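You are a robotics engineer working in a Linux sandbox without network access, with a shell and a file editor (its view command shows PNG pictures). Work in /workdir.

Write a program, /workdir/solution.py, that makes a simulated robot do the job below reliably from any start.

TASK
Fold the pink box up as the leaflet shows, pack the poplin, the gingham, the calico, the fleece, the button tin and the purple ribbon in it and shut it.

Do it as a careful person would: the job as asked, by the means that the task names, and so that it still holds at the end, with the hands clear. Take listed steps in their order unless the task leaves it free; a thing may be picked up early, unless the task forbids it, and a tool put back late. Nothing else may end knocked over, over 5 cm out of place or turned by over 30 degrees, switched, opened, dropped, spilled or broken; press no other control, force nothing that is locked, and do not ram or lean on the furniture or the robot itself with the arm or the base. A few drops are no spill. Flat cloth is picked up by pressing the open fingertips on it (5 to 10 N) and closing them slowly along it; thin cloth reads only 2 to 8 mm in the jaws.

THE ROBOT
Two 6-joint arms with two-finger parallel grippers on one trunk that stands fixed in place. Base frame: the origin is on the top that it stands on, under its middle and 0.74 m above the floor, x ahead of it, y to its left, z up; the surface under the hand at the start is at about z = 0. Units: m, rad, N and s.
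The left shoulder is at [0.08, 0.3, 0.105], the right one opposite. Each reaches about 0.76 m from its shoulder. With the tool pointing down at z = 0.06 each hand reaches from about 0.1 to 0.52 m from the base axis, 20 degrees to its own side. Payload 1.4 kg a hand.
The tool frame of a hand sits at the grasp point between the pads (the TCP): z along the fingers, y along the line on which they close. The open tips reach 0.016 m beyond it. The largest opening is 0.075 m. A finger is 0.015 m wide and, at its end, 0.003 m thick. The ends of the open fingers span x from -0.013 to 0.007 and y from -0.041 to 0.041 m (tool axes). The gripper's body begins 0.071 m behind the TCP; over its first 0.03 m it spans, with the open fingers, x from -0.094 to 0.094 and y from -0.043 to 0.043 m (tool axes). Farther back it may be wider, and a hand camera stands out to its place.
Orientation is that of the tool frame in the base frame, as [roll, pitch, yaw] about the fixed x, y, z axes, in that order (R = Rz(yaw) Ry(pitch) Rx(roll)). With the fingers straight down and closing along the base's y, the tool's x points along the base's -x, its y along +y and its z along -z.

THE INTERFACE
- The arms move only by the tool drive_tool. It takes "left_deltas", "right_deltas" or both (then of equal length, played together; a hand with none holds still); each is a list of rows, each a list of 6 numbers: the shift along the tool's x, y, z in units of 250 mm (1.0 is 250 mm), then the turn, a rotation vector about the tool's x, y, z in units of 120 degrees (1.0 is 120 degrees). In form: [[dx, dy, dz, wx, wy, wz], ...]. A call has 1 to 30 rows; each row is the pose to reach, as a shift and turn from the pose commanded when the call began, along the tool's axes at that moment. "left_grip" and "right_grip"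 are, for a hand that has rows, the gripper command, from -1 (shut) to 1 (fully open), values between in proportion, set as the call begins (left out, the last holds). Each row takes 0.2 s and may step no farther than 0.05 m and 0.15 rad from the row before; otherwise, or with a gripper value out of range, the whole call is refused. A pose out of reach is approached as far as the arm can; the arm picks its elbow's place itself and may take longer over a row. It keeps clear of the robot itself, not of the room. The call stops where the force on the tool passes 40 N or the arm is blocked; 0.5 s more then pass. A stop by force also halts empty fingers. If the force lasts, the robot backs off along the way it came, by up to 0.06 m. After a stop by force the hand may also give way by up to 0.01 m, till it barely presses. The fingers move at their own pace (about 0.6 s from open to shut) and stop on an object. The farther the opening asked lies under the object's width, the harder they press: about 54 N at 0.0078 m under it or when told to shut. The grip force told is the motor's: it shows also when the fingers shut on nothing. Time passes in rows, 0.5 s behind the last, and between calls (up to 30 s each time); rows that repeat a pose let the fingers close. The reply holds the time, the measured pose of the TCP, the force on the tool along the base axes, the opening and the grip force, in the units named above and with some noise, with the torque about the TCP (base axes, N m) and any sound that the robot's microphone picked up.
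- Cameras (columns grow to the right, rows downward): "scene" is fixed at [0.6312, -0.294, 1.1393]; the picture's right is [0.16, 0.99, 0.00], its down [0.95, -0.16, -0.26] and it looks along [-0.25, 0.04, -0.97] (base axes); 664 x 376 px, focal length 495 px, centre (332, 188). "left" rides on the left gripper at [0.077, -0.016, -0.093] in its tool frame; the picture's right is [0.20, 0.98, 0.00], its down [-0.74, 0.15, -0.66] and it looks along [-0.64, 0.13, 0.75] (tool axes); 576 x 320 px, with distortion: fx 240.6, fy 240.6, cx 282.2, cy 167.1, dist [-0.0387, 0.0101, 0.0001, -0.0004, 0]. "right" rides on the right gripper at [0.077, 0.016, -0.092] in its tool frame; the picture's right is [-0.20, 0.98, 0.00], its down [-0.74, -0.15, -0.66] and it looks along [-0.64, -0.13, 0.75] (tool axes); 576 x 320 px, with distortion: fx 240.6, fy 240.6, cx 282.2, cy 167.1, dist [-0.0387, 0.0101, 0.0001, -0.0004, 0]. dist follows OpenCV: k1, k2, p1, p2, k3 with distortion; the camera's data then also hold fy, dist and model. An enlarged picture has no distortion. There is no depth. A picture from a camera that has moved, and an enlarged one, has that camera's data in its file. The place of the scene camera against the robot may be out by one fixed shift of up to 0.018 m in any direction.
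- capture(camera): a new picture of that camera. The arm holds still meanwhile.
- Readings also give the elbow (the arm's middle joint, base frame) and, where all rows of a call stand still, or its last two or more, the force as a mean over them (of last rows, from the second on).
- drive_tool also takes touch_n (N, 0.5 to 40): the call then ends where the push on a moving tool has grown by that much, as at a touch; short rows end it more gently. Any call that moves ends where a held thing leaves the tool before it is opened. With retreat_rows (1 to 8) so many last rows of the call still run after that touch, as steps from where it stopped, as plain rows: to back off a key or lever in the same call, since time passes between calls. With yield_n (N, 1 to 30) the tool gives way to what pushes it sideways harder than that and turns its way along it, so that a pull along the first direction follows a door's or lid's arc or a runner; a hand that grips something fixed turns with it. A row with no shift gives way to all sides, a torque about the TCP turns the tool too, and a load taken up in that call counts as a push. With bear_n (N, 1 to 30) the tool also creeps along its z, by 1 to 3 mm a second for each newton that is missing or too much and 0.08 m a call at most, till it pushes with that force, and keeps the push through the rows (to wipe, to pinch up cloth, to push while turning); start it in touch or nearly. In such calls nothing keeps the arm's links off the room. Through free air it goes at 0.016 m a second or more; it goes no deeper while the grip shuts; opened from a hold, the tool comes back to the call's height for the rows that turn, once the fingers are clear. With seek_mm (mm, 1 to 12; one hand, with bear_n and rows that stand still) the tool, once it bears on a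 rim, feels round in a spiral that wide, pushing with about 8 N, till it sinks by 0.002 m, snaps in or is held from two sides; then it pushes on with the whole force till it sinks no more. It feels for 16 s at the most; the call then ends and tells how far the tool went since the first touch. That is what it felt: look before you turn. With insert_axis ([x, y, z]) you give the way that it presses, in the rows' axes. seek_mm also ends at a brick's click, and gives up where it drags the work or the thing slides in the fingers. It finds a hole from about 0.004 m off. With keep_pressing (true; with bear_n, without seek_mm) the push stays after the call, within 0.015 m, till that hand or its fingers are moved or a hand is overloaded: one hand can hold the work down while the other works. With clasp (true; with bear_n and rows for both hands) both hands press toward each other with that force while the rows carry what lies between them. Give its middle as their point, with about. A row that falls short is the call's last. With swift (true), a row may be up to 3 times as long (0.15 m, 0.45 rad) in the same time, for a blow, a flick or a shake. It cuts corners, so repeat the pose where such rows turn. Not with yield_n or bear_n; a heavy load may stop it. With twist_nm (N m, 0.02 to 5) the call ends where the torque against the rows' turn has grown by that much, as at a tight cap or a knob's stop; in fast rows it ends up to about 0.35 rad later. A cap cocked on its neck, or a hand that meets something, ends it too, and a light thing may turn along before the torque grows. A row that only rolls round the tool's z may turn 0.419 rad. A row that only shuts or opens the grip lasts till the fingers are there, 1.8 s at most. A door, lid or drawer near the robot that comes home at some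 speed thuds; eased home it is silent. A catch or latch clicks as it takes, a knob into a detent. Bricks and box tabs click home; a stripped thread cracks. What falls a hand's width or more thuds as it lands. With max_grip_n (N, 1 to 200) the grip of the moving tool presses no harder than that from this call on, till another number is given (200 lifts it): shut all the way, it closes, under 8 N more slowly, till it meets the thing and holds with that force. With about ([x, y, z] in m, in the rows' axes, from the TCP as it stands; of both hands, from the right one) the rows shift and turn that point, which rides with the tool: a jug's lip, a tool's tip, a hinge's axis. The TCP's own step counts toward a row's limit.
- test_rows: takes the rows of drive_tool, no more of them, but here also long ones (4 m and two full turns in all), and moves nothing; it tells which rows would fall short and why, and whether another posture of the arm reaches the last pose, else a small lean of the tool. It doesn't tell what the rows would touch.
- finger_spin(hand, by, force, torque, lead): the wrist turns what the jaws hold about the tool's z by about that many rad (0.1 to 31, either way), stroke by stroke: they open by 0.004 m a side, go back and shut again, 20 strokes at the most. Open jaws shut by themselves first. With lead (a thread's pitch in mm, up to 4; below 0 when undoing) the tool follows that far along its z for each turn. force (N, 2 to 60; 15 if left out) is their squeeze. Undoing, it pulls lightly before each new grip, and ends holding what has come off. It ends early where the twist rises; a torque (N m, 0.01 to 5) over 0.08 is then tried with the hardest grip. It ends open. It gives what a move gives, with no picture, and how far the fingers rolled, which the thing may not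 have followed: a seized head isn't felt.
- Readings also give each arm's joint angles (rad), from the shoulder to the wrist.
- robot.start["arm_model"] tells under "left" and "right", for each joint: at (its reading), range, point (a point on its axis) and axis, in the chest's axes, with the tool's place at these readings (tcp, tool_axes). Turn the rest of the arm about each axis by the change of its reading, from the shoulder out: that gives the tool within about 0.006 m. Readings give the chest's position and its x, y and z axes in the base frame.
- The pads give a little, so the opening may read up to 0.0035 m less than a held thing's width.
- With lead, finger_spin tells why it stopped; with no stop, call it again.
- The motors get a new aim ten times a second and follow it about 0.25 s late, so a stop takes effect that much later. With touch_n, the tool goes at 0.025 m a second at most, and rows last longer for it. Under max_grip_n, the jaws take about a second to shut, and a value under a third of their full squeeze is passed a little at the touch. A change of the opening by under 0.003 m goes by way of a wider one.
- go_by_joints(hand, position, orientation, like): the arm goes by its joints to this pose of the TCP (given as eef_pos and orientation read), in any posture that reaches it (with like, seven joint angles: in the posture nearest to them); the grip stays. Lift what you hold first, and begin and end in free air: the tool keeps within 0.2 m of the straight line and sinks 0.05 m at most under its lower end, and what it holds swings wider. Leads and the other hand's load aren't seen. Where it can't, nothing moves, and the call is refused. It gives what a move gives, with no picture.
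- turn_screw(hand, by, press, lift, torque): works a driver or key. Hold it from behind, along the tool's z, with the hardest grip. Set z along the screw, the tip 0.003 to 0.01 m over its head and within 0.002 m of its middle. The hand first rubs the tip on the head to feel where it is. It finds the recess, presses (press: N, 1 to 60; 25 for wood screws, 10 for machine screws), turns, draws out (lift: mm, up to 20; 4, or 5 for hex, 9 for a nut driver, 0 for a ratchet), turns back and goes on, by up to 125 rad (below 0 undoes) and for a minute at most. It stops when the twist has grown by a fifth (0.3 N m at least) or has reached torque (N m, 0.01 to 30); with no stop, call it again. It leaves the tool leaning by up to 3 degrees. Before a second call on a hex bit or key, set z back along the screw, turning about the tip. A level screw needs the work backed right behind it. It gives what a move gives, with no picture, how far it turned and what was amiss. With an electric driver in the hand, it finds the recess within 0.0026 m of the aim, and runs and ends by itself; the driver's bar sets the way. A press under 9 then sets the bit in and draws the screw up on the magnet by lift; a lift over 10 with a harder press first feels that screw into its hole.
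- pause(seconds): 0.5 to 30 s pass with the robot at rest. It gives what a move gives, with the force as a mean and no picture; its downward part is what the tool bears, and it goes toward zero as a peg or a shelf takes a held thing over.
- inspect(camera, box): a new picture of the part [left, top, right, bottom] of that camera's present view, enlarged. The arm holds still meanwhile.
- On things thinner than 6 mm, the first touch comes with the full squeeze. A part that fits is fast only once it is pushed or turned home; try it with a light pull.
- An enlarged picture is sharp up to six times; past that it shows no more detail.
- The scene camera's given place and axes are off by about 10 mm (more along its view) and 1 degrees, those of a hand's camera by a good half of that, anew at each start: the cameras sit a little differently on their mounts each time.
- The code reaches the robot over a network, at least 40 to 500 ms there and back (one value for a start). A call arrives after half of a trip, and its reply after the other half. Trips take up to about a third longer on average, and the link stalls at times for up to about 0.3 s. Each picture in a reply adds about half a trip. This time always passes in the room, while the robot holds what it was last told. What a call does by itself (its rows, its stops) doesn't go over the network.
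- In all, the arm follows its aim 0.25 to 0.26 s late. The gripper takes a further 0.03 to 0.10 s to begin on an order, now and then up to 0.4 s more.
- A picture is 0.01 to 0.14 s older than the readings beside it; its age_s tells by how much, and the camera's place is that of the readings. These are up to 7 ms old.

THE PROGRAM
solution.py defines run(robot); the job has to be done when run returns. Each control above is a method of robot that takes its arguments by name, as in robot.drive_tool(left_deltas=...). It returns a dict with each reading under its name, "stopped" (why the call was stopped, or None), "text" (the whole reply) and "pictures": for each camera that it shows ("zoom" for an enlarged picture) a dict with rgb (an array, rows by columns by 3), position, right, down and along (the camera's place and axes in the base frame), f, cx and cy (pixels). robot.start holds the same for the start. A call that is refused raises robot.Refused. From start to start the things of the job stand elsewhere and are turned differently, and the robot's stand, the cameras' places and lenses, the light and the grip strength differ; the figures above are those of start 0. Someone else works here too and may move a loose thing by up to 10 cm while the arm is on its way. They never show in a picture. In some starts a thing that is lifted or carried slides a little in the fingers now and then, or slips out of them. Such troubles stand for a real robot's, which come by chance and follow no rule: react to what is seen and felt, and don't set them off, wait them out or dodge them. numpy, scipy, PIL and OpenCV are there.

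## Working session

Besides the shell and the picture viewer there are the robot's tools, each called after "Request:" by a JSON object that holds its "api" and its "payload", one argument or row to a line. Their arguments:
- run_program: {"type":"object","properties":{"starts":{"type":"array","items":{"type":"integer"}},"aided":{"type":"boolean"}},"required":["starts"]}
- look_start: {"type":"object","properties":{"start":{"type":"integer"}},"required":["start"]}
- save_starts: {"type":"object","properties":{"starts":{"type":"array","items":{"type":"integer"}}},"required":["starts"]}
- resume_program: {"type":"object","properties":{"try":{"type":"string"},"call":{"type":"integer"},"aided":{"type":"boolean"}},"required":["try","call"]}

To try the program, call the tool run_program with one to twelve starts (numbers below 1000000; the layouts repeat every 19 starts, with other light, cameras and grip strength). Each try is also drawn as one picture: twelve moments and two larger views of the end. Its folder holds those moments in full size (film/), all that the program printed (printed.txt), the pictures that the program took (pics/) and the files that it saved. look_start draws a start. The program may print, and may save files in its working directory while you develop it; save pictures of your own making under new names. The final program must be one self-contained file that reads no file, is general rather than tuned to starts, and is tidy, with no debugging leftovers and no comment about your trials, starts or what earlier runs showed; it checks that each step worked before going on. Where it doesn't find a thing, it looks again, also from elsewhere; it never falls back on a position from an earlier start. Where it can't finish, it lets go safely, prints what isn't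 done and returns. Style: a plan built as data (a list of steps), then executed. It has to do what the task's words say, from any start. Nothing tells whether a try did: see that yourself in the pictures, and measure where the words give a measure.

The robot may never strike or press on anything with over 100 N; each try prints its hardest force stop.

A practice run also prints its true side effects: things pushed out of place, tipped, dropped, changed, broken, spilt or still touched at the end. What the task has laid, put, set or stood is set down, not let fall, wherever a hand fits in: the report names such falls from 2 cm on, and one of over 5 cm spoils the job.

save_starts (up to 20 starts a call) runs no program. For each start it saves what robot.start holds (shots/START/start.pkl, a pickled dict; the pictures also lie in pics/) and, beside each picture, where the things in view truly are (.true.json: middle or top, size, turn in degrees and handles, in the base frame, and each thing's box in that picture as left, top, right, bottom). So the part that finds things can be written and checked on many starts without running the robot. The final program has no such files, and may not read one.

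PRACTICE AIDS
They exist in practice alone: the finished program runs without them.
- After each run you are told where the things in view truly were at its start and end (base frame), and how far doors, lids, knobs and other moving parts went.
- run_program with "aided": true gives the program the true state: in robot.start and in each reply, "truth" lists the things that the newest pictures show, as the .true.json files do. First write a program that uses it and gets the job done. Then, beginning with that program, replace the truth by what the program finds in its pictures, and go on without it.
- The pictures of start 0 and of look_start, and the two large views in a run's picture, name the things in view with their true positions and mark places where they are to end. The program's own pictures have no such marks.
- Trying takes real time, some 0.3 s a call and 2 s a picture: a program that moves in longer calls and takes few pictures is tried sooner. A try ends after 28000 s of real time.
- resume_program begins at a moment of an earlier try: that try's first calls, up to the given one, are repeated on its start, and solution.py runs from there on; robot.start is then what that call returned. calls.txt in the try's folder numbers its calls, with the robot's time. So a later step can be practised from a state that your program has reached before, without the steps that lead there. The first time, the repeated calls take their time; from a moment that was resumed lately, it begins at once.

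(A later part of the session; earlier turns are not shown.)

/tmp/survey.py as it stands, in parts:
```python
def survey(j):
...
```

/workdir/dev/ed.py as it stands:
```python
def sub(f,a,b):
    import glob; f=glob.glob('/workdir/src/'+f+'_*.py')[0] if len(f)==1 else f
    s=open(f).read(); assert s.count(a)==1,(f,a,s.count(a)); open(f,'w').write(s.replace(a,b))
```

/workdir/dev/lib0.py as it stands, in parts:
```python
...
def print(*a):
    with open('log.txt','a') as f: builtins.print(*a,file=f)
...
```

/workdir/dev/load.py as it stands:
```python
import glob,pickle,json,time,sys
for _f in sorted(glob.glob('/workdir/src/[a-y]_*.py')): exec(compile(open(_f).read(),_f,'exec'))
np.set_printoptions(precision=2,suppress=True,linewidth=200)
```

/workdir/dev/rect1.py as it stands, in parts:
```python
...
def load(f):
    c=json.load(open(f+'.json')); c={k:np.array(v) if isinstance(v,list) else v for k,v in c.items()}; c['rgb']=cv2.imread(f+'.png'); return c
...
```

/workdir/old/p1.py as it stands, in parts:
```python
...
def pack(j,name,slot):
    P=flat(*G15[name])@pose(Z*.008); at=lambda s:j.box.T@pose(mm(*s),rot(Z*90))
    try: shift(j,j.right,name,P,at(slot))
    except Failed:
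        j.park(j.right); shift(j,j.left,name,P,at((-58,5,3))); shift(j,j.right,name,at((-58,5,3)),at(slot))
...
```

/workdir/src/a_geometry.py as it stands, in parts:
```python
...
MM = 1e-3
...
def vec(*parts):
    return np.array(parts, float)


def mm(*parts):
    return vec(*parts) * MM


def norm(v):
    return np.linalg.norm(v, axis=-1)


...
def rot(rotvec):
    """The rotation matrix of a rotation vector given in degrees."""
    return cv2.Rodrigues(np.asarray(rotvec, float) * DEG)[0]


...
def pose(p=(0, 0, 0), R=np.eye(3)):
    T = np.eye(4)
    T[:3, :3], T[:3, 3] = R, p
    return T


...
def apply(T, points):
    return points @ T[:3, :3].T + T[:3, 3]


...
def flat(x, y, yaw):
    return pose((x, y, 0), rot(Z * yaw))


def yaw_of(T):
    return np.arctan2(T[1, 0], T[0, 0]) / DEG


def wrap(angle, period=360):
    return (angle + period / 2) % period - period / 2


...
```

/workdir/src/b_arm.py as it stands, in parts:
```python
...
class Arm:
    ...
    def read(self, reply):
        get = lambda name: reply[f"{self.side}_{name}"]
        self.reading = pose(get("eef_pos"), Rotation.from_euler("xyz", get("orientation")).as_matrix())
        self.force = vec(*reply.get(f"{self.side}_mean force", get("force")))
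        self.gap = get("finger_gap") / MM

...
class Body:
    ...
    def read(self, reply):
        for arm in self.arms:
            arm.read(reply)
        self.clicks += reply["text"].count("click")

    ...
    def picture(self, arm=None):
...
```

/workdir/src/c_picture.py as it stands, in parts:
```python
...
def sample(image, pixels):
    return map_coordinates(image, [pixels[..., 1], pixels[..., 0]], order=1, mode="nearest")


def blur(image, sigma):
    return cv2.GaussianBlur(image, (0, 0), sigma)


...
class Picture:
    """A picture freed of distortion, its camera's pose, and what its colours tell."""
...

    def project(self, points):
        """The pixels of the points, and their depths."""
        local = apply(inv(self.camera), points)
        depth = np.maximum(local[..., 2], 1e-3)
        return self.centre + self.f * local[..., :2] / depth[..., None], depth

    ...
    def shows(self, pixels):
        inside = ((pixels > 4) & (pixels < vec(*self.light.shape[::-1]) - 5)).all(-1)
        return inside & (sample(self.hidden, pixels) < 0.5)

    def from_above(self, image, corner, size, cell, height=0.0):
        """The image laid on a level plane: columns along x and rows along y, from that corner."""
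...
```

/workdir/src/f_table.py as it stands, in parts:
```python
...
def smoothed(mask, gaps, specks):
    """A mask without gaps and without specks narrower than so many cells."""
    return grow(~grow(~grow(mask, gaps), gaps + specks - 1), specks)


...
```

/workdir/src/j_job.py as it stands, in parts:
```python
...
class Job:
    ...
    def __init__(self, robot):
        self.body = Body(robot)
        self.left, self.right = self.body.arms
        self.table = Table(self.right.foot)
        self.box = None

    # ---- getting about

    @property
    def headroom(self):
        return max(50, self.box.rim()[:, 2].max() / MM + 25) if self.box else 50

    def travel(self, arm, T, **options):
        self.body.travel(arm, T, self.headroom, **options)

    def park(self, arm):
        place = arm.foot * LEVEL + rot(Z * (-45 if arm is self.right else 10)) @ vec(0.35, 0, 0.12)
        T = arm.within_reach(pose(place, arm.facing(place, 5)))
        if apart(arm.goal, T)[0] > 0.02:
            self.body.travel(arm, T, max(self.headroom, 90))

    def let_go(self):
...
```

View /workdir/pics/leaf.png

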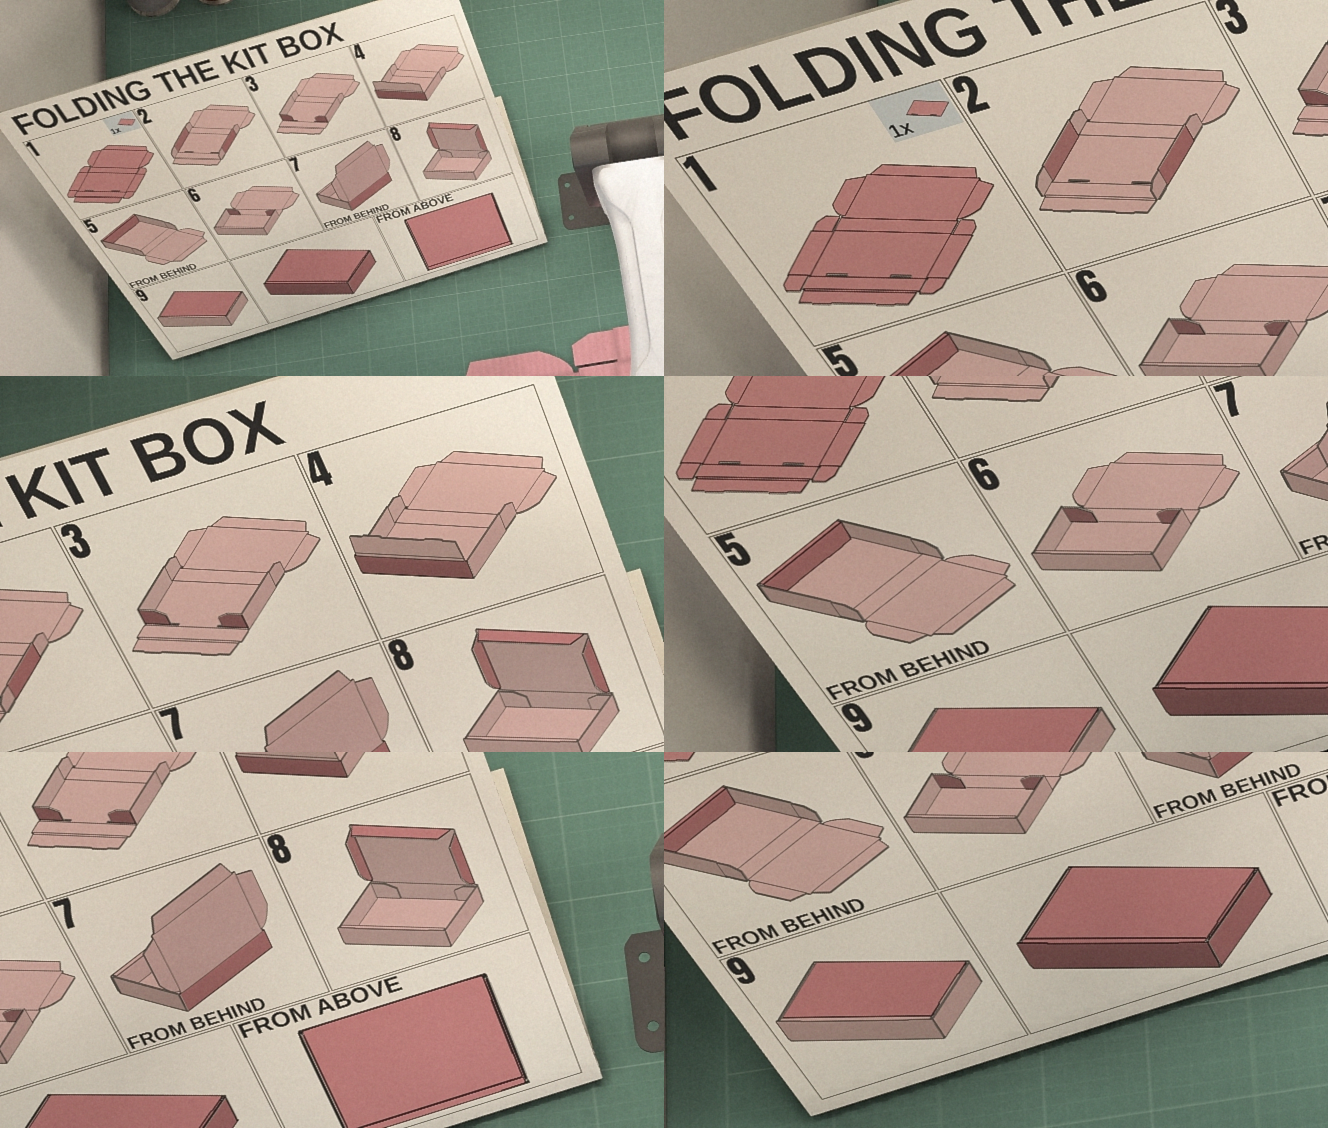

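```bash
cd /workdir && for r in 040 041 042 043 044 045 046 047 048 049 068 069; do echo "## $r $(cat runs/${r}*/log.txt | grep -E '^(30 s|free|wait|60 s)' | tail -2 | sed 's/.*T\[\[[^]]*\]//' | tr '\n' '|' | cut -c1-230)"; done; cat old/q3.py | cut -c1-250
```

```text
## 040  155.0 0] RS92 WT82 RBE88 BW36 LID48 LW89 RW88 FL89| 155.0 0] RS92 WT82 RBE88 BW36 LID48 LW89 RW88 FL89|
## 041  155.0 0] RS92 WT82 IW97 RBE88 BW32 LID50 LW89 RW88 FL89| 155.0 0] RS92 WT82 IW97 RBE88 BW32 LID50 LW89 RW88 FL89|
## 042 
## 043  161.0 0] LS90 RS88 FW89 WT82 IW97 LBE88 BW75 LID58 LW89 RW88 FL89| 161.0 0] LS90 RS88 FW89 WT82 IW97 LBE88 BW74 LID58 LW89 RW88 FL89|
## 044  155.0 0] RS89 FW89 WT84 IW95 RBE89 BW71 LID57 LW89 RW88 FL89| 155.0 0] RS89 FW89 WT84 IW95 RBE88 BW71 LID57 LW89 RW88 FL89|
## 045  156.0 0] RS89 FW89 WT86 IW93 RBE89 BW71 LID56 LW89 RW88 FL93| 156.0 0] RS89 FW89 WT86 IW93 RBE88 BW71 LID56 LW89 RW88 FL93|
## 046  155.0 27] RS89 WT82 IW97 RBE88 BW47 LID3 LW89 RW88 FL145| 155.0 27] RS89 WT82 IW97 RBE88 BW47 LID3 LW89 RW88 FL145|
## 047  156.0 0] LS90 RS89 FW89 WT82 RBE89 BW82 LID69 LW89 RW88 FL101| 156.0 0] LS90 RS89 FW89 WT82 RBE89 BW82 LID69 LW89 RW88 FL101|
## 048  165.0 0] LS90 RS89 FW89 WT82 IW97 BW72 LID57 LW89 RW88 FL89| 165.0 0] LS90 RS89 FW89 WT82 IW97 BW72 LID57 LW89 RW88 FL89|
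## 049  156.0 0] LS90 RS89 FW89 WT82 RBE89 BW79 LID66 LW89 RW88 FL89| 156.0 0] LS90 RS89 FW89 WT82 RBE89 BW79 LID66 LW89 RW88 FL89|
## 068 30 s r tip [  0.1 -44.5 109.4] err [ 0.1  0.5 -0.6] [-0.1  0.1  0. ] F [ 0.3 -0.4  0.1] M [-0.01  0.02 -0.  ] gap 59.8  LS90 RS90 FW89 WT95 BW85 LID82 LW87 FL86|30 s r tip [  0.1 -44.4 109.5] err [ 0.1  0.6 -0.5] [-0.1  0.1  0. ] 
## 069  -100.0 0] LS89 RS89 LFE90 FW89 WT82 IW97 BW91 LID91 LW87 RW87 FL90| -100.0 0] LS89 RS89 LFE90 FW89 WT82 IW97 BW91 LID91 LW87 RW87 FL90|
def uncage(j):
    go=lambda *a,**k:cgo(j,*a,**k); b=j.body
    go(157,88,90,30,0,0,out=12); go(157,88,90,27,0,0,out=16,up=45)
    j.park(j.left)
    b.move(j.right,[b.within_reach(j.right,j.box.T@pose(mm(110,-40,130),rot(Z*90)@DOWN))])
    s=b.picture(); adopt(j); p=b.picture(j.right); adopt(j)
    j.box=j.box.fitted([s,p],{n:3 for n,a in j.box.angles.items() if abs(a)>3},20)
def notch(j,sp,th,push=0,fz=0,up=0,G=48,lean=12):
    B=j.box.T; F=lid_at(j,th,90)['flap']; R=B[:3,:3]@rot(X*lean)@rot(Z*sp)@DOWN; s=np.sign(R[:,1]@B[:3,1])
    return j.right.pressing(tip_at(apply(F,mm(0,243.4+20.5,0))+B[:3,:3]@mm(0,push,up),R,mm(0,-s*G/2,16)),-Z*fz,mm(0,s*G/2,16))
def tuck(j):
    b=j.body; a=j.right; t0=j.box.angles['back wall']+j.box.angles['lid']
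    sp=j.choose(a,(0,180),lambda s:[notch(j,s,t0,-10,0,35),notch(j,s,170,12,3)])
    b.move(a,a.swing_to(a.goal,notch(j,sp,t0,-10,0,45))+[notch(j,sp,t0,-10)],gap=48,step=20)
    for th,p,f in ((162,-6,2),(162,5,2),(163,12,2.5),(166,13,2.5),(170,13,3)):
        b.move(a,[notch(j,sp,th,p,f)],step=5,rest=1); rep(j,(th,p),[(a,notch(j,sp,th,p))],a)
    b.move(a,[notch(j,sp,169,0),notch(j,sp,169,-3,0,35)],step=8); rep(j,'off',[(a,None)],a)
def home(j):
    b=j.body; a=j.right; B=j.box.T
    at=lambda z,f=0: a.pressing(B@tip_at(mm(0,-45,z),rot(Z*90)@DOWN),-Z*f)
    b.move(a,a.swing_to(a.goal,at(85)),gap=60)
    for z,f in ((55,2),(42,2),(42,8)): b.move(a,[at(z,f)],step=6,rest=1); rep(j,(z,f),[(a,at(z))],a)
    b.robot.pause(seconds=20); b.move(a,[at(42),at(110)],step=10); rep(j,'off',[(a,None)],a)
    for i in range(3): b.robot.pause(seconds=30); rep(j,'30 s',[(a,None)],a)
PLAN[44:]=[(uncage,),(tuck,),(home,)]
def notch(j,sp,th,g,fz=0,up=0,lean=23,u=211):
    B=j.box.T; F=lid_at(j,th,90)['lid']; R=B[:3,:3]@rot(X*lean)@rot(Z*sp)@DOWN; s=np.sign(R[:,1]@B[:3,1]); t=mm(0,s*g/2,16)
    return j.right.pressing(tip_at(apply(F,mm(0,u,0))+Z*up*MM,R,t),-Z*fz,t)
def tuck(j):
    b=j.body; a=j.right; t0=j.box.angles['back wall']+j.box.angles['lid']
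    sp=j.choose(a,(0,180),lambda s:[notch(j,s,t0,56,0,45),notch(j,s,170,34,3)])
    b.move(a,a.swing_to(a.goal,notch(j,sp,t0,56,0,45))+[notch(j,sp,t0,56)],gap=56,step=20)
    for th,g,f in ((160,56,2),(161,48,2),(162,41,2),(163,35,2),(167,35,2.2),(170,35,2.2)):
        b.move(a,[notch(j,sp,th,g,f)],gap=g,step=5,rest=1); rep(j,(th,g),[(a,notch(j,sp,th,g))],a)
    b.move(a,[notch(j,sp,169,45),notch(j,sp,169,45,0,35)],gap=45,step=8); rep(j,'off',[(a,None)],a)
def home(j):
    b=j.body; a=j.right; B=j.box.T
    at=lambda z,f=0: a.pressing(B@tip_at(mm(0,-45,z),rot(Z*90)@DOWN),-Z*f)
    b.move(a,a.swing_to(a.goal,at(85)),gap=60)
    for z,f in ((55,2),(42,2),(42,8)):
        b.move(a,[at(z,f)],step=6,rest=1); rep(j,(z,f),[(a,at(z))],a)
        if a.force[2]>12: return
    b.robot.pause(seconds=20); b.move(a,[at(42),at(110)],step=10); rep(j,'off',[(a,None)],a)
    for i in range(3): b.robot.pause(seconds=30); rep(j,'30 s',[(a,None)],a)
PLAN[44:]=[(uncage,),(tuck,),(home,)]
```

```bash
cd /workdir && cat > dev/it0.py <<'E'
exec(open('/workdir/dev/load.py').read())
G=['poplin','gingham','calico','fleece','button tin','purple ribbon']
rows=[]
for s in (6,8,9,11,12,17):
    pics,truth,T=pickle.load(open(f'/workdir/runs/078_start{s}/survey.pkl','rb'))
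    print(s,[t for t,_ in pics])
    for k in ((0,3) if s in(6,9,12) else (6,1)):
        p=Picture(pics[k][1]); mat=np.median(p.rgb[p.green],0); row=[]
        print('  mat',mat,p.camera[:3,3])
        for g in G:
            c=vec(*truth[g]['centre'][:2])+(0.008,0)
            row.append(p.from_above(p.rgb/mat*(100,145,130),c-0.055,np.array([110,110]),0.001,0.024))
        rows.append(np.hstack(row))
im=np.hstack([np.vstack(rows[:6]),np.vstack(rows[6:])])
cv2.imwrite('/workdir/pics/a.png',np.clip(im,0,255).astype(np.uint8)[...,::-1])
E
python3 dev/it0.py
```

```text
6 ['scene', 'left', 'left', 'left near', 'right', 'right', 'right near']
  mat [103. 134. 121.] [ 0.85 -0.06  1.47]
  mat [116. 141. 125.] [0.14 0.2  0.16]
8 ['scene', 'left', 'left', 'left near', 'right', 'right', 'right near']
  mat [140. 179. 158.] [0.22 0.01 0.16]
  mat [120. 155. 141.] [0.25 0.32 0.21]
9 ['scene', 'left', 'left', 'left near', 'right', 'right', 'right near']
  mat [123. 155. 136.] [ 0.62 -0.14  1.11]
  mat [127. 159. 138.] [0.1  0.11 0.16]
11 ['scene', 'left', 'left', 'left near', 'right', 'right', 'right near']
  mat [134. 166. 151.] [ 0.23 -0.08  0.16]
  mat [121. 155. 145.] [0.28 0.26 0.21]
12 ['scene', 'left', 'left', 'left near', 'right', 'right', 'right near']
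  mat [123. 151. 131.] [ 0.55 -0.54  1.1 ]
  mat [121. 149. 132.] [0.11 0.12 0.17]
17 ['scene', 'left', 'left', 'left near', 'right', 'right', 'right near']
  mat [108. 131. 112.] [ 0.23 -0.06  0.16]
  mat [109. 135. 118.] [0.29 0.23 0.21]
```

View /workdir/pics/a.png

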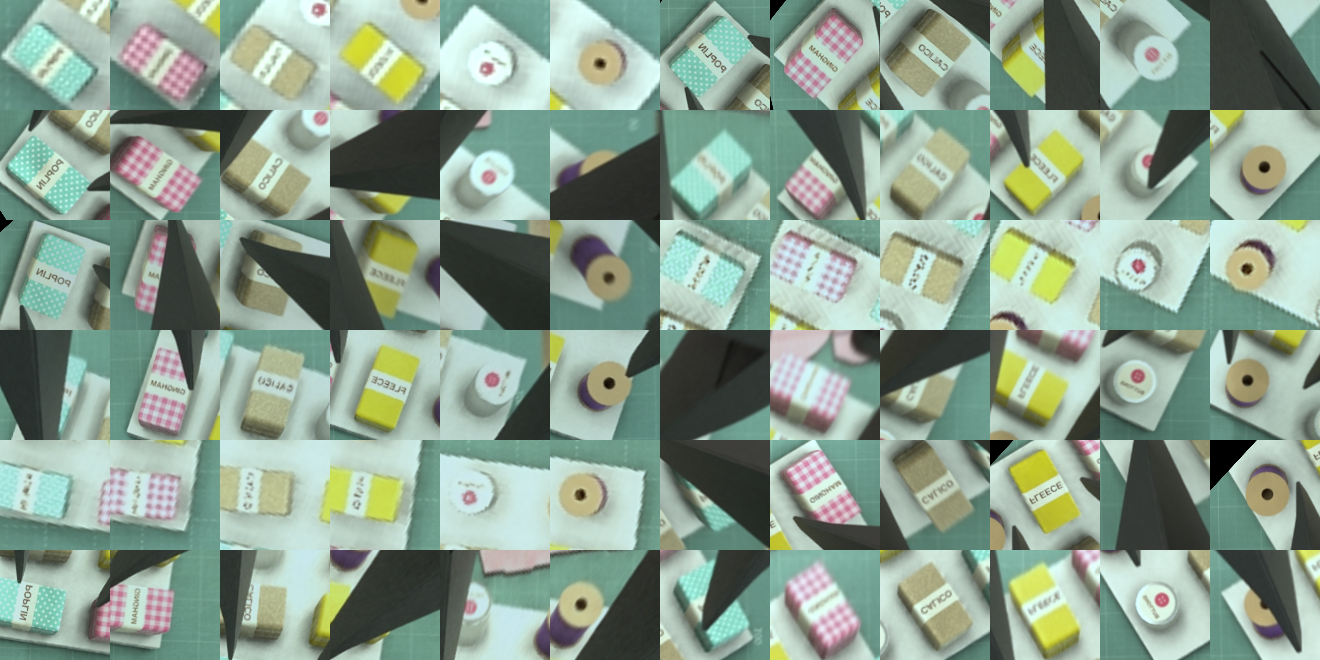

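Request:
{"api": "save_starts", "payload": {
  "starts": [19,20,21,22,23,24,25,26,27,28,29,30,31,32,33,34,35,36,37]
}}

```text
shots/19: start.pkl, pics/000_scene.true.json, pics/000_right.true.json, pics/000_left.true.json
shots/20: start.pkl, pics/000_scene.true.json, pics/000_right.true.json, pics/000_left.true.json
shots/21: start.pkl, pics/000_scene.true.json, pics/000_right.true.json, pics/000_left.true.json
shots/22: start.pkl, pics/000_scene.true.json, pics/000_right.true.json, pics/000_left.true.json
shots/23: start.pkl, pics/000_scene.true.json, pics/000_right.true.json, pics/000_left.true.json
shots/24: start.pkl, pics/000_scene.true.json, pics/000_right.true.json, pics/000_left.true.json
shots/25: start.pkl, pics/000_scene.true.json, pics/000_right.true.json, pics/000_left.true.json
shots/26: start.pkl, pics/000_scene.true.json, pics/000_right.true.json, pics/000_left.true.json
shots/27: start.pkl, pics/000_scene.true.json, pics/000_right.true.json, pics/000_left.true.json
shots/28: start.pkl, pics/000_scene.true.json, pics/000_right.true.json, pics/000_left.true.json
shots/29: start.pkl, pics/000_scene.true.json, pics/000_right.true.json, pics/000_left.true.json
shots/30: start.pkl, pics/000_scene.true.json, pics/000_right.true.json, pics/000_left.true.json
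shots/31: start.pkl, pics/000_scene.true.json, pics/000_right.true.json, pics/000_left.true.json
shots/32: start.pkl, pics/000_scene.true.json, pics/000_right.true.json, pics/000_left.true.json
shots/33: start.pkl, pics/000_scene.true.json, pics/000_right.true.json, pics/000_left.true.json
shots/34: start.pkl, pics/000_scene.true.json, pics/000_right.true.json, pics/000_left.true.json
shots/35: start.pkl, pics/000_scene.true.json, pics/000_right.true.json, pics/000_left.true.json
shots/36: start.pkl, pics/000_scene.true.json, pics/000_right.true.json, pics/000_left.true.json
shots/37: start.pkl, pics/000_scene.true.json, pics/000_right.true.json, pics/000_left.true.json
```

```bash
cd /workdir && ls shots/20/pics; python3 -c "
import json
d=json.load(open('shots/20/pics/000_scene.true.json')); d=d if isinstance(d,list) else d['things']
for t in d:
    if not t['name'].startswith('pink box '): print(t)
" | cut -c1-260
```

```text
000_left.json
000_left.png
000_left.true.json
000_right.json
000_right.png
000_right.true.json
000_scene.json
000_scene.png
000_scene.true.json
{'name': 'pink box', 'centre': [0.29, -0.253, 0.002], 'size': [0.203, 0.143, 0.003], 'yaw': 83.0, 'tilt': 0, 'foot_top_z': [0.0, 0.003], 'box': [291, 173, 382, 231]}
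{'name': 'poplin', 'centre': [0.37, 0.06, 0.016], 'size': [0.078, 0.044, 0.016], 'yaw': -116.0, 'tilt': 0, 'foot_top_z': [0.008, 0.024], 'box': [459, 201, 497, 229]}
{'name': 'gingham', 'centre': [0.314, -0.037, 0.016], 'size': [0.078, 0.044, 0.016], 'yaw': -121.0, 'tilt': 0, 'foot_top_z': [0.008, 0.024], 'box': [412, 183, 450, 212]}
{'name': 'calico', 'centre': [0.302, 0.099, 0.016], 'size': [0.078, 0.044, 0.016], 'yaw': -122.0, 'tilt': 0, 'foot_top_z': [0.008, 0.024], 'box': [468, 171, 506, 200]}
{'name': 'fleece', 'centre': [0.246, 0.001, 0.016], 'size': [0.078, 0.044, 0.016], 'yaw': -117.0, 'tilt': 0, 'foot_top_z': [0.008, 0.024], 'box': [422, 156, 459, 183]}
{'name': 'button tin', 'centre': [0.231, 0.132, 0.017], 'size': [0.044, 0.044, 0.017], 'yaw': -119.0, 'tilt': 0, 'foot_top_z': [0.008, 0.025], 'box': [483, 147, 503, 166]}
{'name': 'purple ribbon', 'centre': [0.182, 0.044, 0.017], 'size': [0.044, 0.044, 0.017], 'yaw': -119.0, 'tilt': 0, 'foot_top_z': [0.008, 0.025], 'box': [442, 133, 462, 152]}
```

```bash
cd /workdir && cat > dev/itdata.py <<'E'
G=['poplin','gingham','calico','fleece','button tin','purple ribbon']
def cases():
    for d in sorted(glob.glob('/workdir/shots/*'),key=lambda d:int(d.split('/')[-1])):
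        st=pickle.load(open(d+'/start.pkl','rb'))
        for c in ('scene','left','right'):
            t=json.load(open(f'{d}/pics/000_{c}.true.json')); t=t if isinstance(t,list) else t['things']
            t={x['name']:x for x in t}
            if c=='scene': yield d.split('/')[-1]+c[0],Picture(st['pictures'][c]),t
    for f in sorted(glob.glob('/workdir/runs/*/survey.pkl')):
        pics,truth,T=pickle.load(open(f,'rb'))
        for i,(tag,p) in enumerate(pics): yield f.split('start')[1].split('/')[0]+tag[0]+str(i),Picture(p),truth
E
cat > dev/it1.py <<'E'
exec(open('/workdir/dev/load.py').read()); exec(open('/workdir/dev/itdata.py').read())
col={'poplin':(200,200,0),'gingham':(200,0,255),'calico':(30,90,140),'fleece':(0,220,220),'button tin':(0,0,255),'purple ribbon':(120,0,60),'pink box':(160,160,255)}
ims=[np.full((600,600,3),255,np.uint8) for _ in range(2)]
for tag,p,t in cases():
    mat=np.median(p.rgb[p.green],0); n=blur(p.rgb,.8 if 's' in tag else 2.5)/mat*(120,150,133); r,g,b=cv2.split(n); T=r+g+b+30
    A,B=(r-g)/T,(g-b)/T
    im=ims['s' not in tag]
    for k,c in col.items():
        if k not in t: continue
        if len(tag)<4 and tag[-1]=='s':
            l,tp,rr,bt=t[k]['box']; px=np.random.uniform((l,tp),(rr,bt),(60,2))
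        else:
            pts=apply(flat(*t[k]['centre'][:2],t[k]['yaw']),np.c_[np.random.uniform(-.4,.4,(60,2))*t[k]['size'][:2],[t[k]['foot_top_z'][1]]*60])+mm(8,0,0); px=p.project(pts)[0]; px=px[p.shows(px)]
        for a,b_ in zip(sample(A,px),sample(B,px)): cv2.circle(im,(int(240+a*1200),int(420-b_*1200)),1,c,-1)
for im in ims:
    for v in np.arange(-.2,.4,.05):
        cv2.line(im,(int(240+v*1200),0),(int(240+v*1200),600),(200,200,200) if abs(v)>.01 else (0,0,0)); cv2.line(im,(0,int(420-v*1200)),(600,int(420-v*1200)),(200,200,200) if abs(v)>.01 else (0,0,0))
cv2.imwrite('/workdir/pics/a.png',np.hstack(ims))
E
python3 dev/it1.py
```

```text
(no output)
```

View /workdir/pics/a.png

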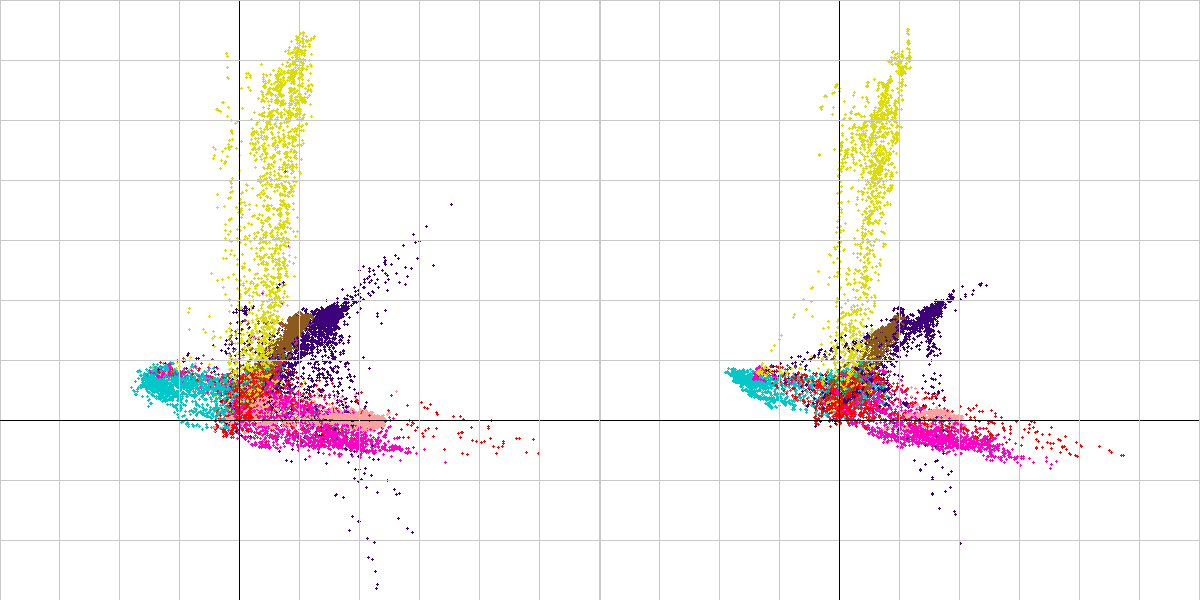

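```bash
cd /workdir && cat > dev/it2.py <<'E'
exec(open('/workdir/dev/load.py').read()); exec(open('/workdir/dev/itdata.py').read())
out=[]
for tag,p,t in cases():
    if tag in('12l3','11l1','17l1','6r6','8r6','9r6','11r6','12r6','0s','6s0'):
        k='button tin'; c=vec(*t[k]['centre'][:2])+(0.008,0)
        im=p.from_above(p.rgb,c-.04,np.array([200,200]),.0004,.025)
        M=cv2.getRotationMatrix2D((100,100),t[k]['yaw'],1); out.append(cv2.warpAffine(im,M,(200,200)))
im=np.vstack([np.hstack(out[:5]),np.hstack(out[5:10])])
cv2.imwrite('/workdir/pics/a.png',np.clip(im,0,255).astype(np.uint8)[...,::-1])
E
python3 dev/it2.py
```

```text
(no output)
```

View /workdir/pics/a.png

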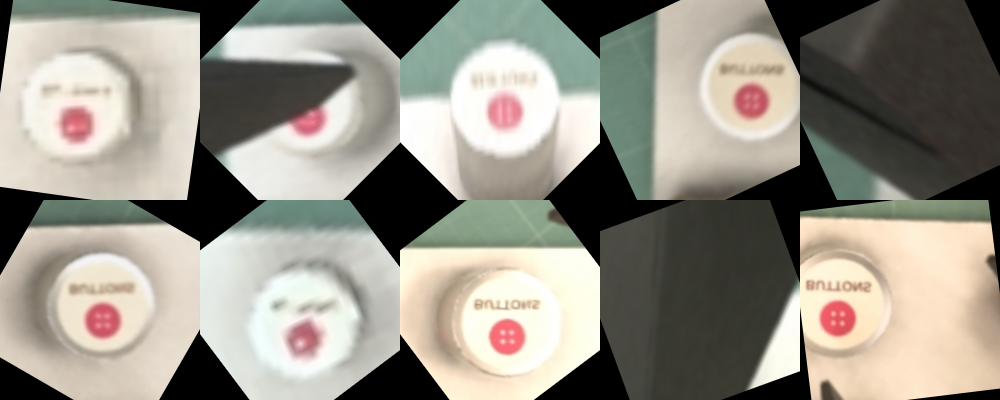

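```bash
cd /workdir && cat dev/clash.py old/p1.py | cut -c1-260
```

```text
# offline hand model: signed distance (mm, approximate) of points given in the tool frame
def hand_sdf(p,gap,side):
    x,y,z=(p*1e3).T; box=lambda *a:np.max(a,0)
    t=np.interp(z,[-50,-12,16],[23,6,3]); ay=abs(y)-gap/2; xl=np.interp(z,[-52,-44,-35,16],[-95,-68,-52,-7])
    cy=-18 if side=='left' else 18
    return np.array([box(z-16,-70-z,x-6.5,(xl-x)*.72,-ay,ay-t),box(z+63,-88-z,x-6.5,-96-x,abs(y)-43),box(z+87,-215-z,np.hypot(x+44,y)-np.where(z<-140,50,30)),
        np.sqrt((x-85)**2+(y-cy)**2+(z+110)**2)-18,box(x-85,-20-x,np.hypot(y-cy*(x+44)/129,z+118)-6)])
PARTS=['finger','plate','motor','camera','stalk']
def panel_points(P,step=4e-3):
    lo,hi=P.outline.min(0),P.outline.max(0); g=np.array([(a,b,lo[2]) for a in np.arange(lo[0]+step/2,hi[0],step) for b in np.arange(lo[1]+step/2,hi[1],step)])
    c=np.float32(P.outline[:,:2]); return np.vstack([g[[cv2.pointPolygonTest(c,(float(a),float(b)),False)>0 for a,b,_ in g]],P.rim,P.outline])
PP={n:panel_points(P) for n,P in PANELS.items()}
def clash(arm,T,gap,box,skip=()):
    fr=box.frames(); r=[]
    for n in PANELS:
        d=hand_sdf(apply(inv(T)@fr[n],PP[n]),gap,arm.side).min(1)-1.5
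        if n in skip: d[0]=99
        r.append((round(float(d.min())),AB.get(n,n),PARTS[d.argmin()]))
    hull=mm(*[(x,s*y,z) for s in(-1,1) for x,y,z in((6.5,gap/2+3,16),(-7,gap/2+3,16),(-95,gap/2+23,-52),(6.5,gap/2+23,-50),(-95,43,-87),(6.5,43,-87),(-95,43,-65),(6.5,43,-65),(100,30,-105),(88,30,-95))])
    r.append((round(float(apply(T,hull)[:,2].min()*1e3)),'table',''))
    return sorted(r)[:2]
G15={'poplin':(.279,.215,-35),'gingham':(.367,.146,-40),'calico':(.231,.153,-41),'fleece':(.32,.084,-36),'button tin':(.189,.087,0),'purple ribbon':(.268,.026,0)}
def item_way(P,Q,o):
    lean,spin,turn=o
    H=tip_at(Z*(.004+abs(np.sin(lean*DEG))*.006),rot(Z*spin)@rot(Y*lean)@DOWN); Q=Q@pose(R=rot(Z*turn))
    up=lambda W,z: pose(Z*(z-W[2,3]))@W
    return [up(P,.04)@H,P@H],[between(up(P,.05),up(Q,.05),t)@H for t in np.linspace(0,1,8)]+[Q@H],[up(Q,.05)@H]
def shift(j,arm,name,P,Q):
    b=j.body; rnd=name in('button tin','purple ribbon')
    if rnd: P=pose(P[:3,3],Q[:3,:3])
    o=j.choose(arm,[(l,s,t) for l in (0,-10,10,-20,20,-30,30,-40,40) for s in (0,180) for t in (0,180)],lambda o:sum(item_way(P,Q,o),[]),.06); w=item_way(P,Q,o); log('# shift',name,arm.side,o)
    b.travel(arm,w[0][0],gap=62,above=50); b.move(arm,w[0],step=15,rest=1); b.grip(arm,0,max_grip_n=25); show(arm,'gripped')
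    b.move(arm,w[1][:-1],step=25,rest=2); show(arm,'over'); b.move(arm,w[1][-1:],step=10,rest=1); show(arm,'down'); b.grip(arm,50,max_grip_n=200); b.move(arm,w[2],step=15); b.picture(arm)
    t=Spy.truth.get(name); log('  at',apply(inv(j.box.T),vec(*t['centre']))*1e3,t['yaw'],t['tilt']); j.park(arm)
def pack(j,name,slot):
    P=flat(*G15[name])@pose(Z*.008); at=lambda s:j.box.T@pose(mm(*s),rot(Z*90))
    try: shift(j,j.right,name,P,at(slot))
    except Failed:
        j.park(j.right); shift(j,j.left,name,P,at((-58,5,3))); shift(j,j.right,name,at((-58,5,3)),at(slot))
PLAN[43:]=[(pack,'poplin',(58,5,3)),(pack,'gingham',(0,5,3)),(pack,'calico',(58,5,19)),(pack,'fleece',(0,5,19)),(pack,'button tin',(-58,-20,3)),(pack,'purple ribbon',(-58,32,3))]
_travel=Body.travel
def box_top(box): fr=box.frames(); return max(apply(fr[n],p.outline)[:,2].max() for n,p in PANELS.items())/MM
def _tv(self,arm,T,above=60,**k): return _travel(self,arm,T,max(above,box_top(Spy.job.box)+25),**k)
Body.travel=_tv
```

```bash
cd /workdir && cat > src/i_items.py <<'E'
# ---------------------------------------------------------------- the things to pack

ITEM_HEIGHT, BOARD = 16.5 * MM, 8 * MM
ITEM_CELL, ITEM_SPAN = 1.5 * MM, 32     # the pictures are laid out in such cells, a thing's looks in so many each way


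def ramp(value, none, full):
    return np.clip((value - none) / (full - none), 0, 1)


def colour_maps(rgb):
    """How much each cell of a view from above looks like each colour. The mat's colour is (120, 150, 133)."""
    r, g, b = cv2.split(blur(rgb, 1))
    total = r + g + b + 30
    red, yellow = (r - g) / total, (g - b) / total
    sharp = rgb.sum(2) + 30
    return {
        "white": ramp(np.hypot(red - 0.012, yellow - 0.022), 0.05, 0.025) * ramp(total, 300, 400),
        "teal": ramp(red, -0.015, -0.04) * ramp(yellow, 0.07, 0.05),
        "check": ramp(blur(red, 1.5), 0.02, 0.045) * ramp(blur(yellow, 1.5), 0.004, -0.008),
        "beige": ramp(np.hypot(red - 0.042, 0.7 * (yellow - 0.074)), 0.03, 0.015),
        "yellow": ramp(yellow, 0.1, 0.15) * ramp(red, 0.11, 0.08),
        "tan": ramp(np.hypot(red - 0.075, yellow - 0.085), 0.04, 0.02),
        "red": ramp(red, 0.1, 0.14) * ramp(yellow, 0.04, 0.02),
        "dark": ramp(total / blur(total, 5), 0.85, 0.6),
        "print": ramp(sharp / cv2.morphologyEx(sharp, cv2.MORPH_CLOSE, np.ones((5, 5))), 0.98, 0.9),
    }


def patch(x, y, length, width):
    return lambda u, v: (abs(u - x) < length / 2) & (abs(v - y) < width / 2)


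def ring(inner, outer, y=0):
    return lambda u, v: (inner <= np.hypot(u, v - y)) & (np.hypot(u, v - y) < outer)


def cloth_looks(colour):
    def border(u, v):
        return patch(0, 0, 88, 54)(u, v) & ~patch(0, 0, 78, 44)(u, v)

    return [(colour, patch(-25, 0, 26, 42), 1), (colour, patch(25, 0, 26, 42), 1), ("white", patch(0, 0, 16, 40), 1),
            (colour, border, -0.6)]


@dataclass
class Item:
    """A thing to pack. Its looks list colours, the areas (mm) that have them, and below 0 those that don't."""
    name: str
    round: bool
    looks: list
    T: np.ndarray = None        # the middle of its underside, x along its length
    slot: tuple = None          # where in the box it has been put

    def seen_in(self, picture, middle, reach):
        """Its likeliest pose within reach of a point on the surface that bears it, and how alike it looks there."""
        size = np.int32(2 * (np.broadcast_to(reach, 2) / ITEM_CELL + ITEM_SPAN))
        corner = middle[:2] - size / 2 * ITEM_CELL
        level = middle[2] + ITEM_HEIGHT * (1 if self.round else 0.6)
        rgb = picture.from_above(picture.balanced, corner, size, ITEM_CELL, level)
        hidden = smoothed((rgb.max(2) < 110) & (np.ptp(rgb, axis=2) < 16), 1, 11)
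        colours = {name: np.float32(np.where(hidden, 0.25, image)) for name, image in colour_maps(rgb).items()}
        cells = np.stack(np.meshgrid(*[np.arange(-ITEM_SPAN, ITEM_SPAN + 1) * ITEM_CELL / MM] * 2), -1)
        found = []
        for yaw in np.arange(24) * (15 if self.round else 7.5):
            likeness = 1
            for colour, area, weight in self.looks:
                kernel = np.float32(area(*np.moveaxis(cells @ rot(Z * yaw)[:2, :2], -1, 0)))
                share = cv2.matchTemplate(colours[colour], kernel / kernel.sum(), cv2.TM_CCORR)
                likeness = likeness * ((weight < 0) + weight * share)
            _, best, _, cell = cv2.minMaxLoc(likeness)
            found.append((best, yaw, cell))
        best, yaw, cell = max(found)
        return pose((*(corner + (vec(*cell) + ITEM_SPAN) * ITEM_CELL), middle[2]), rot(Z * yaw)), best


def items():
    return [Item("poplin", False, cloth_looks("teal")), Item("gingham", False, cloth_looks("check")),
            Item("calico", False, cloth_looks("beige")), Item("fleece", False, cloth_looks("yellow")),
            Item("button tin", True, [("red", ring(0, 6, 6), 1), ("white", ring(10, 15, 6), 1), ("print", patch(0, -7, 24, 4), 1)]),
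            Item("purple ribbon", True, [("dark", ring(0, 4.5), 1), ("tan", ring(8, 21), 1), ("tan", ring(23, 28), -0.6)])]


E
python3 - <<'E'
exec(open('/workdir/dev/ed.py').read())
sub('c','''    def project(self, points):''','''    @property
    def balanced(self):
        """The picture with its colour cast and brightness evened out by those of the mat."""
        return self.rgb / np.median(self.rgb[self.green], 0) * (120, 150, 133) if self.green.any() else self.rgb

    def project(self, points):''')
E
cat > dev/it3.py <<'E'
exec(open('/workdir/dev/load.py').read()); exec(open('/workdir/dev/itdata.py').read())
t0=time.time()
for tag,p,t in cases():
    o=[]; sc='s' in tag
    if sys.argv[1]=='s' and not sc or sys.argv[1]=='h' and sc: continue
    for it in items():
        if it.name not in t: o.append(None); continue
        c=vec(*t[it.name]['centre'][:2],.008)
        T,s=it.seen_in(p,vec(.3,0,.008),(.25,.5)) if sc else it.seen_in(p,c,.12)
        o.append(((T[:2,3]-c[:2])*1e3,wrap(yaw_of(T)-t[it.name]['yaw'],180),s))
    m=np.median([x[0] for x in o if x and x[2]>.15] or [[0,0]],0)
    print('%5s'%tag,' | '.join('%3.0f %3.0f %.2f'%(norm(x[0]-m),x[1],x[2]) if x else ' '*12 for x in o))
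print(time.time()-t0)
E
python3 dev/it3.py s
```

```text
   0s   2  -2 0.81 |   2   2 0.81 |   1  -4 0.87 |   1  -2 0.90 |   1   8 0.72 |   2  -7 0.93
   1s   1   4 0.84 |   1   1 0.91 |   0   2 0.83 |   0  -3 0.86 |   0  -1 0.91 |   1 -76 0.90
   2s   3   2 0.81 |   1  -0 0.92 |   3   0 0.79 |   2   3 0.77 |   3   5 0.83 |   1  65 0.87
   3s   1  -2 0.88 |   1   3 0.84 |   1   4 0.87 |   1  -1 0.83 |   1   1 0.84 |   1 -29 0.95
   4s  51  -2 0.53 | 312 -79 0.06 |   3  -3 0.25 |   2  -0 0.68 |   4   9 0.17 |   3  84 0.92
   5s              |   8 -22 0.05 |   1   1 0.67 |   2   4 0.66 |  12  43 0.28 |   2 -17 0.73
   6s   2  -2 0.82 |   2   2 0.82 |   0   4 0.86 |   0  -2 0.73 |   2  -7 0.51 |   1 -52 0.86
   7s   3  -3 0.73 |   2   2 0.80 |   2   3 0.79 |   3  -2 0.87 |   3  -0 0.44 |   5  15 0.84
   8s   5  -0 0.82 |   3  -3 0.73 |   3  -2 0.82 |   1   0 0.42 |  13 -20 0.78 |   4  55 0.73
   9s   2  -2 0.81 |   1   2 0.85 |   0   4 0.84 |   1  -2 0.90 |   1  -7 0.72 |   2 -22 0.96
  10s  10   2 0.63 |  34 -38 0.06 |   2   0 0.69 |  18 -12 0.11 |  12  50 0.56 |             
  11s   1  -3 0.86 |   1   2 0.77 |   1   3 0.86 |   1  -2 0.82 |   0   0 0.61 |   1  30 0.86
  12s   1   2 0.90 |   1  -0 0.80 |   1   0 0.88 |   2   3 0.86 |   2   5 0.75 |   0 -40 0.87
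  13s   1   2 0.74 |   0  -1 0.92 |   1   0 0.82 |   0   2 0.83 |   2  -3 0.28 |   1 -48 0.90
  14s  50   4 0.53 |   1   2 0.55 |   4  -5 0.37 |   4  -2 0.70 |              |   1 -68 0.75
  15s   1  -2 0.72 |   2   2 0.79 |   0   4 0.81 |   1  -2 0.82 |  11  38 0.34 |   3  23 0.86
  16s   1  -0 0.88 |   0  -3 0.88 |   1  -2 0.93 |   1   0 0.85 |   2  -5 0.68 |   3  10 0.93
  17s   3  -3 0.61 |   4   2 0.88 |   3   3 0.76 |   0  -2 0.85 |   2  -0 0.95 |   3 -75 0.92
  18s   5  -0 0.68 |   1  -3 0.73 |   1   6 0.76 |   2   0 0.68 |   1  -5 0.86 |   2  70 0.78
  19s   2  -2 0.81 |   2   2 0.80 |   1   4 0.89 |   1  -2 0.78 |   1   8 0.28 |   1  -7 0.87
  20s   1  -4 0.85 |   1   1 0.91 |   2   2 0.88 |   2  -3 0.87 |   2  -1 0.91 |   2 -76 0.91
  21s   1   2 0.80 |   2  -0 0.91 |   0   0 0.87 |   0   3 0.86 |   1   5 0.80 |   1  65 0.91
  22s   0  -2 0.89 | 177  86 0.06 |   1  -4 0.67 |   1  -1 0.80 |   1   1 0.94 |   2 -29 0.92
  23s   5  -2 0.58 |  14  56 0.06 |   2  -3 0.73 |   5  -0 0.16 |   2   9 0.87 |   1  84 0.91
  24s   3   2 0.39 | 370  30 0.15 |              |   7  -4 0.17 |              |             
  25s   1  -2 0.85 |   1   2 0.79 |   0   4 0.82 |   1  -2 0.71 |   1  -7 0.60 |   1 -52 0.94
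  26s  47 -70 0.26 |  21 -28 0.06 |              |   1  -2 0.71 | 569  60 0.14 |   4  15 0.68
  27s 294 -23 0.23 | 549  57 0.03 | 455 -84 0.14 | 294   0 0.87 | 236  40 0.08 | 584  10 0.08
  28s   2  -2 0.83 |   1   2 0.80 |   3  -4 0.85 |   2  -2 0.88 |   1  -7 0.27 |   2 -22 0.84
  29s   1   2 0.72 | 440 -23 0.03 |   2   0 0.86 |   2   3 0.83 |   2   5 0.77 |   3 -85 0.89
  30s   2  -3 0.87 |   1   2 0.83 |   1   3 0.89 |   1  -2 0.76 |   0   0 0.68 |   1  30 0.89
  31s   2   2 0.91 |   2  -0 0.75 |   1   0 0.90 |   1   3 0.79 |   2   5 0.55 |   1 -40 0.90
  32s   4   2 0.64 |   1  -1 0.73 |   4   0 0.83 |   1   2 0.84 | 453  57 0.16 |   2 -48 0.80
  33s   6   4 0.77 |   4   2 0.85 |   2  -5 0.68 |   1   5 0.66 |  81 -53 0.14 |   0 -68 0.82
  34s   4  -2 0.59 |   2   2 0.65 |   0  -4 0.68 |   4   6 0.44 |   4  -7 0.76 |             
  35s  47  -0 0.31 |   2   4 0.04 |   3  -2 0.85 |   3   0 0.77 |   2  -5 0.77 |   0  10 0.91
  36s   1  -3 0.79 |   1   2 0.78 |   2   3 0.76 |   1  -2 0.71 |   1  -0 0.88 |   0 -75 0.92
  37s   2  -0 0.88 |   1  -3 0.78 |   1   6 0.76 |   0   0 0.88 |   1  -5 0.31 |   2  70 0.84
 11s0   1  -3 0.78 |   1   2 0.59 |   2  -4 0.85 |   1  -2 0.87 |   3   0 0.30 |   3  30 0.86
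 12s0   4   2 0.88 |   3  -0 0.50 |   0   0 0.88 |   1   3 0.88 |   3   5 0.68 |   2 -40 0.86
 17s0   1  -3 0.65 |   1   2 0.69 |   1  -4 0.79 |   2  -2 0.88 |   1  -0 0.86 |   1 -75 0.91
  6s0   1  -2 0.81 |   1   2 0.80 |   1   4 0.88 |   0  -2 0.84 |   1  -7 0.48 |   0 -52 0.84
  8s0   3  -0 0.77 |   3  -3 0.70 |   1  -2 0.83 |   1   0 0.49 |  12 -20 0.80 |   6  55 0.79
  9s0   3  -2 0.77 |   3   2 0.89 |   2   4 0.86 |   2  -2 0.86 |   3  -7 0.35 |   3 -22 0.88
59.778733015060425
```

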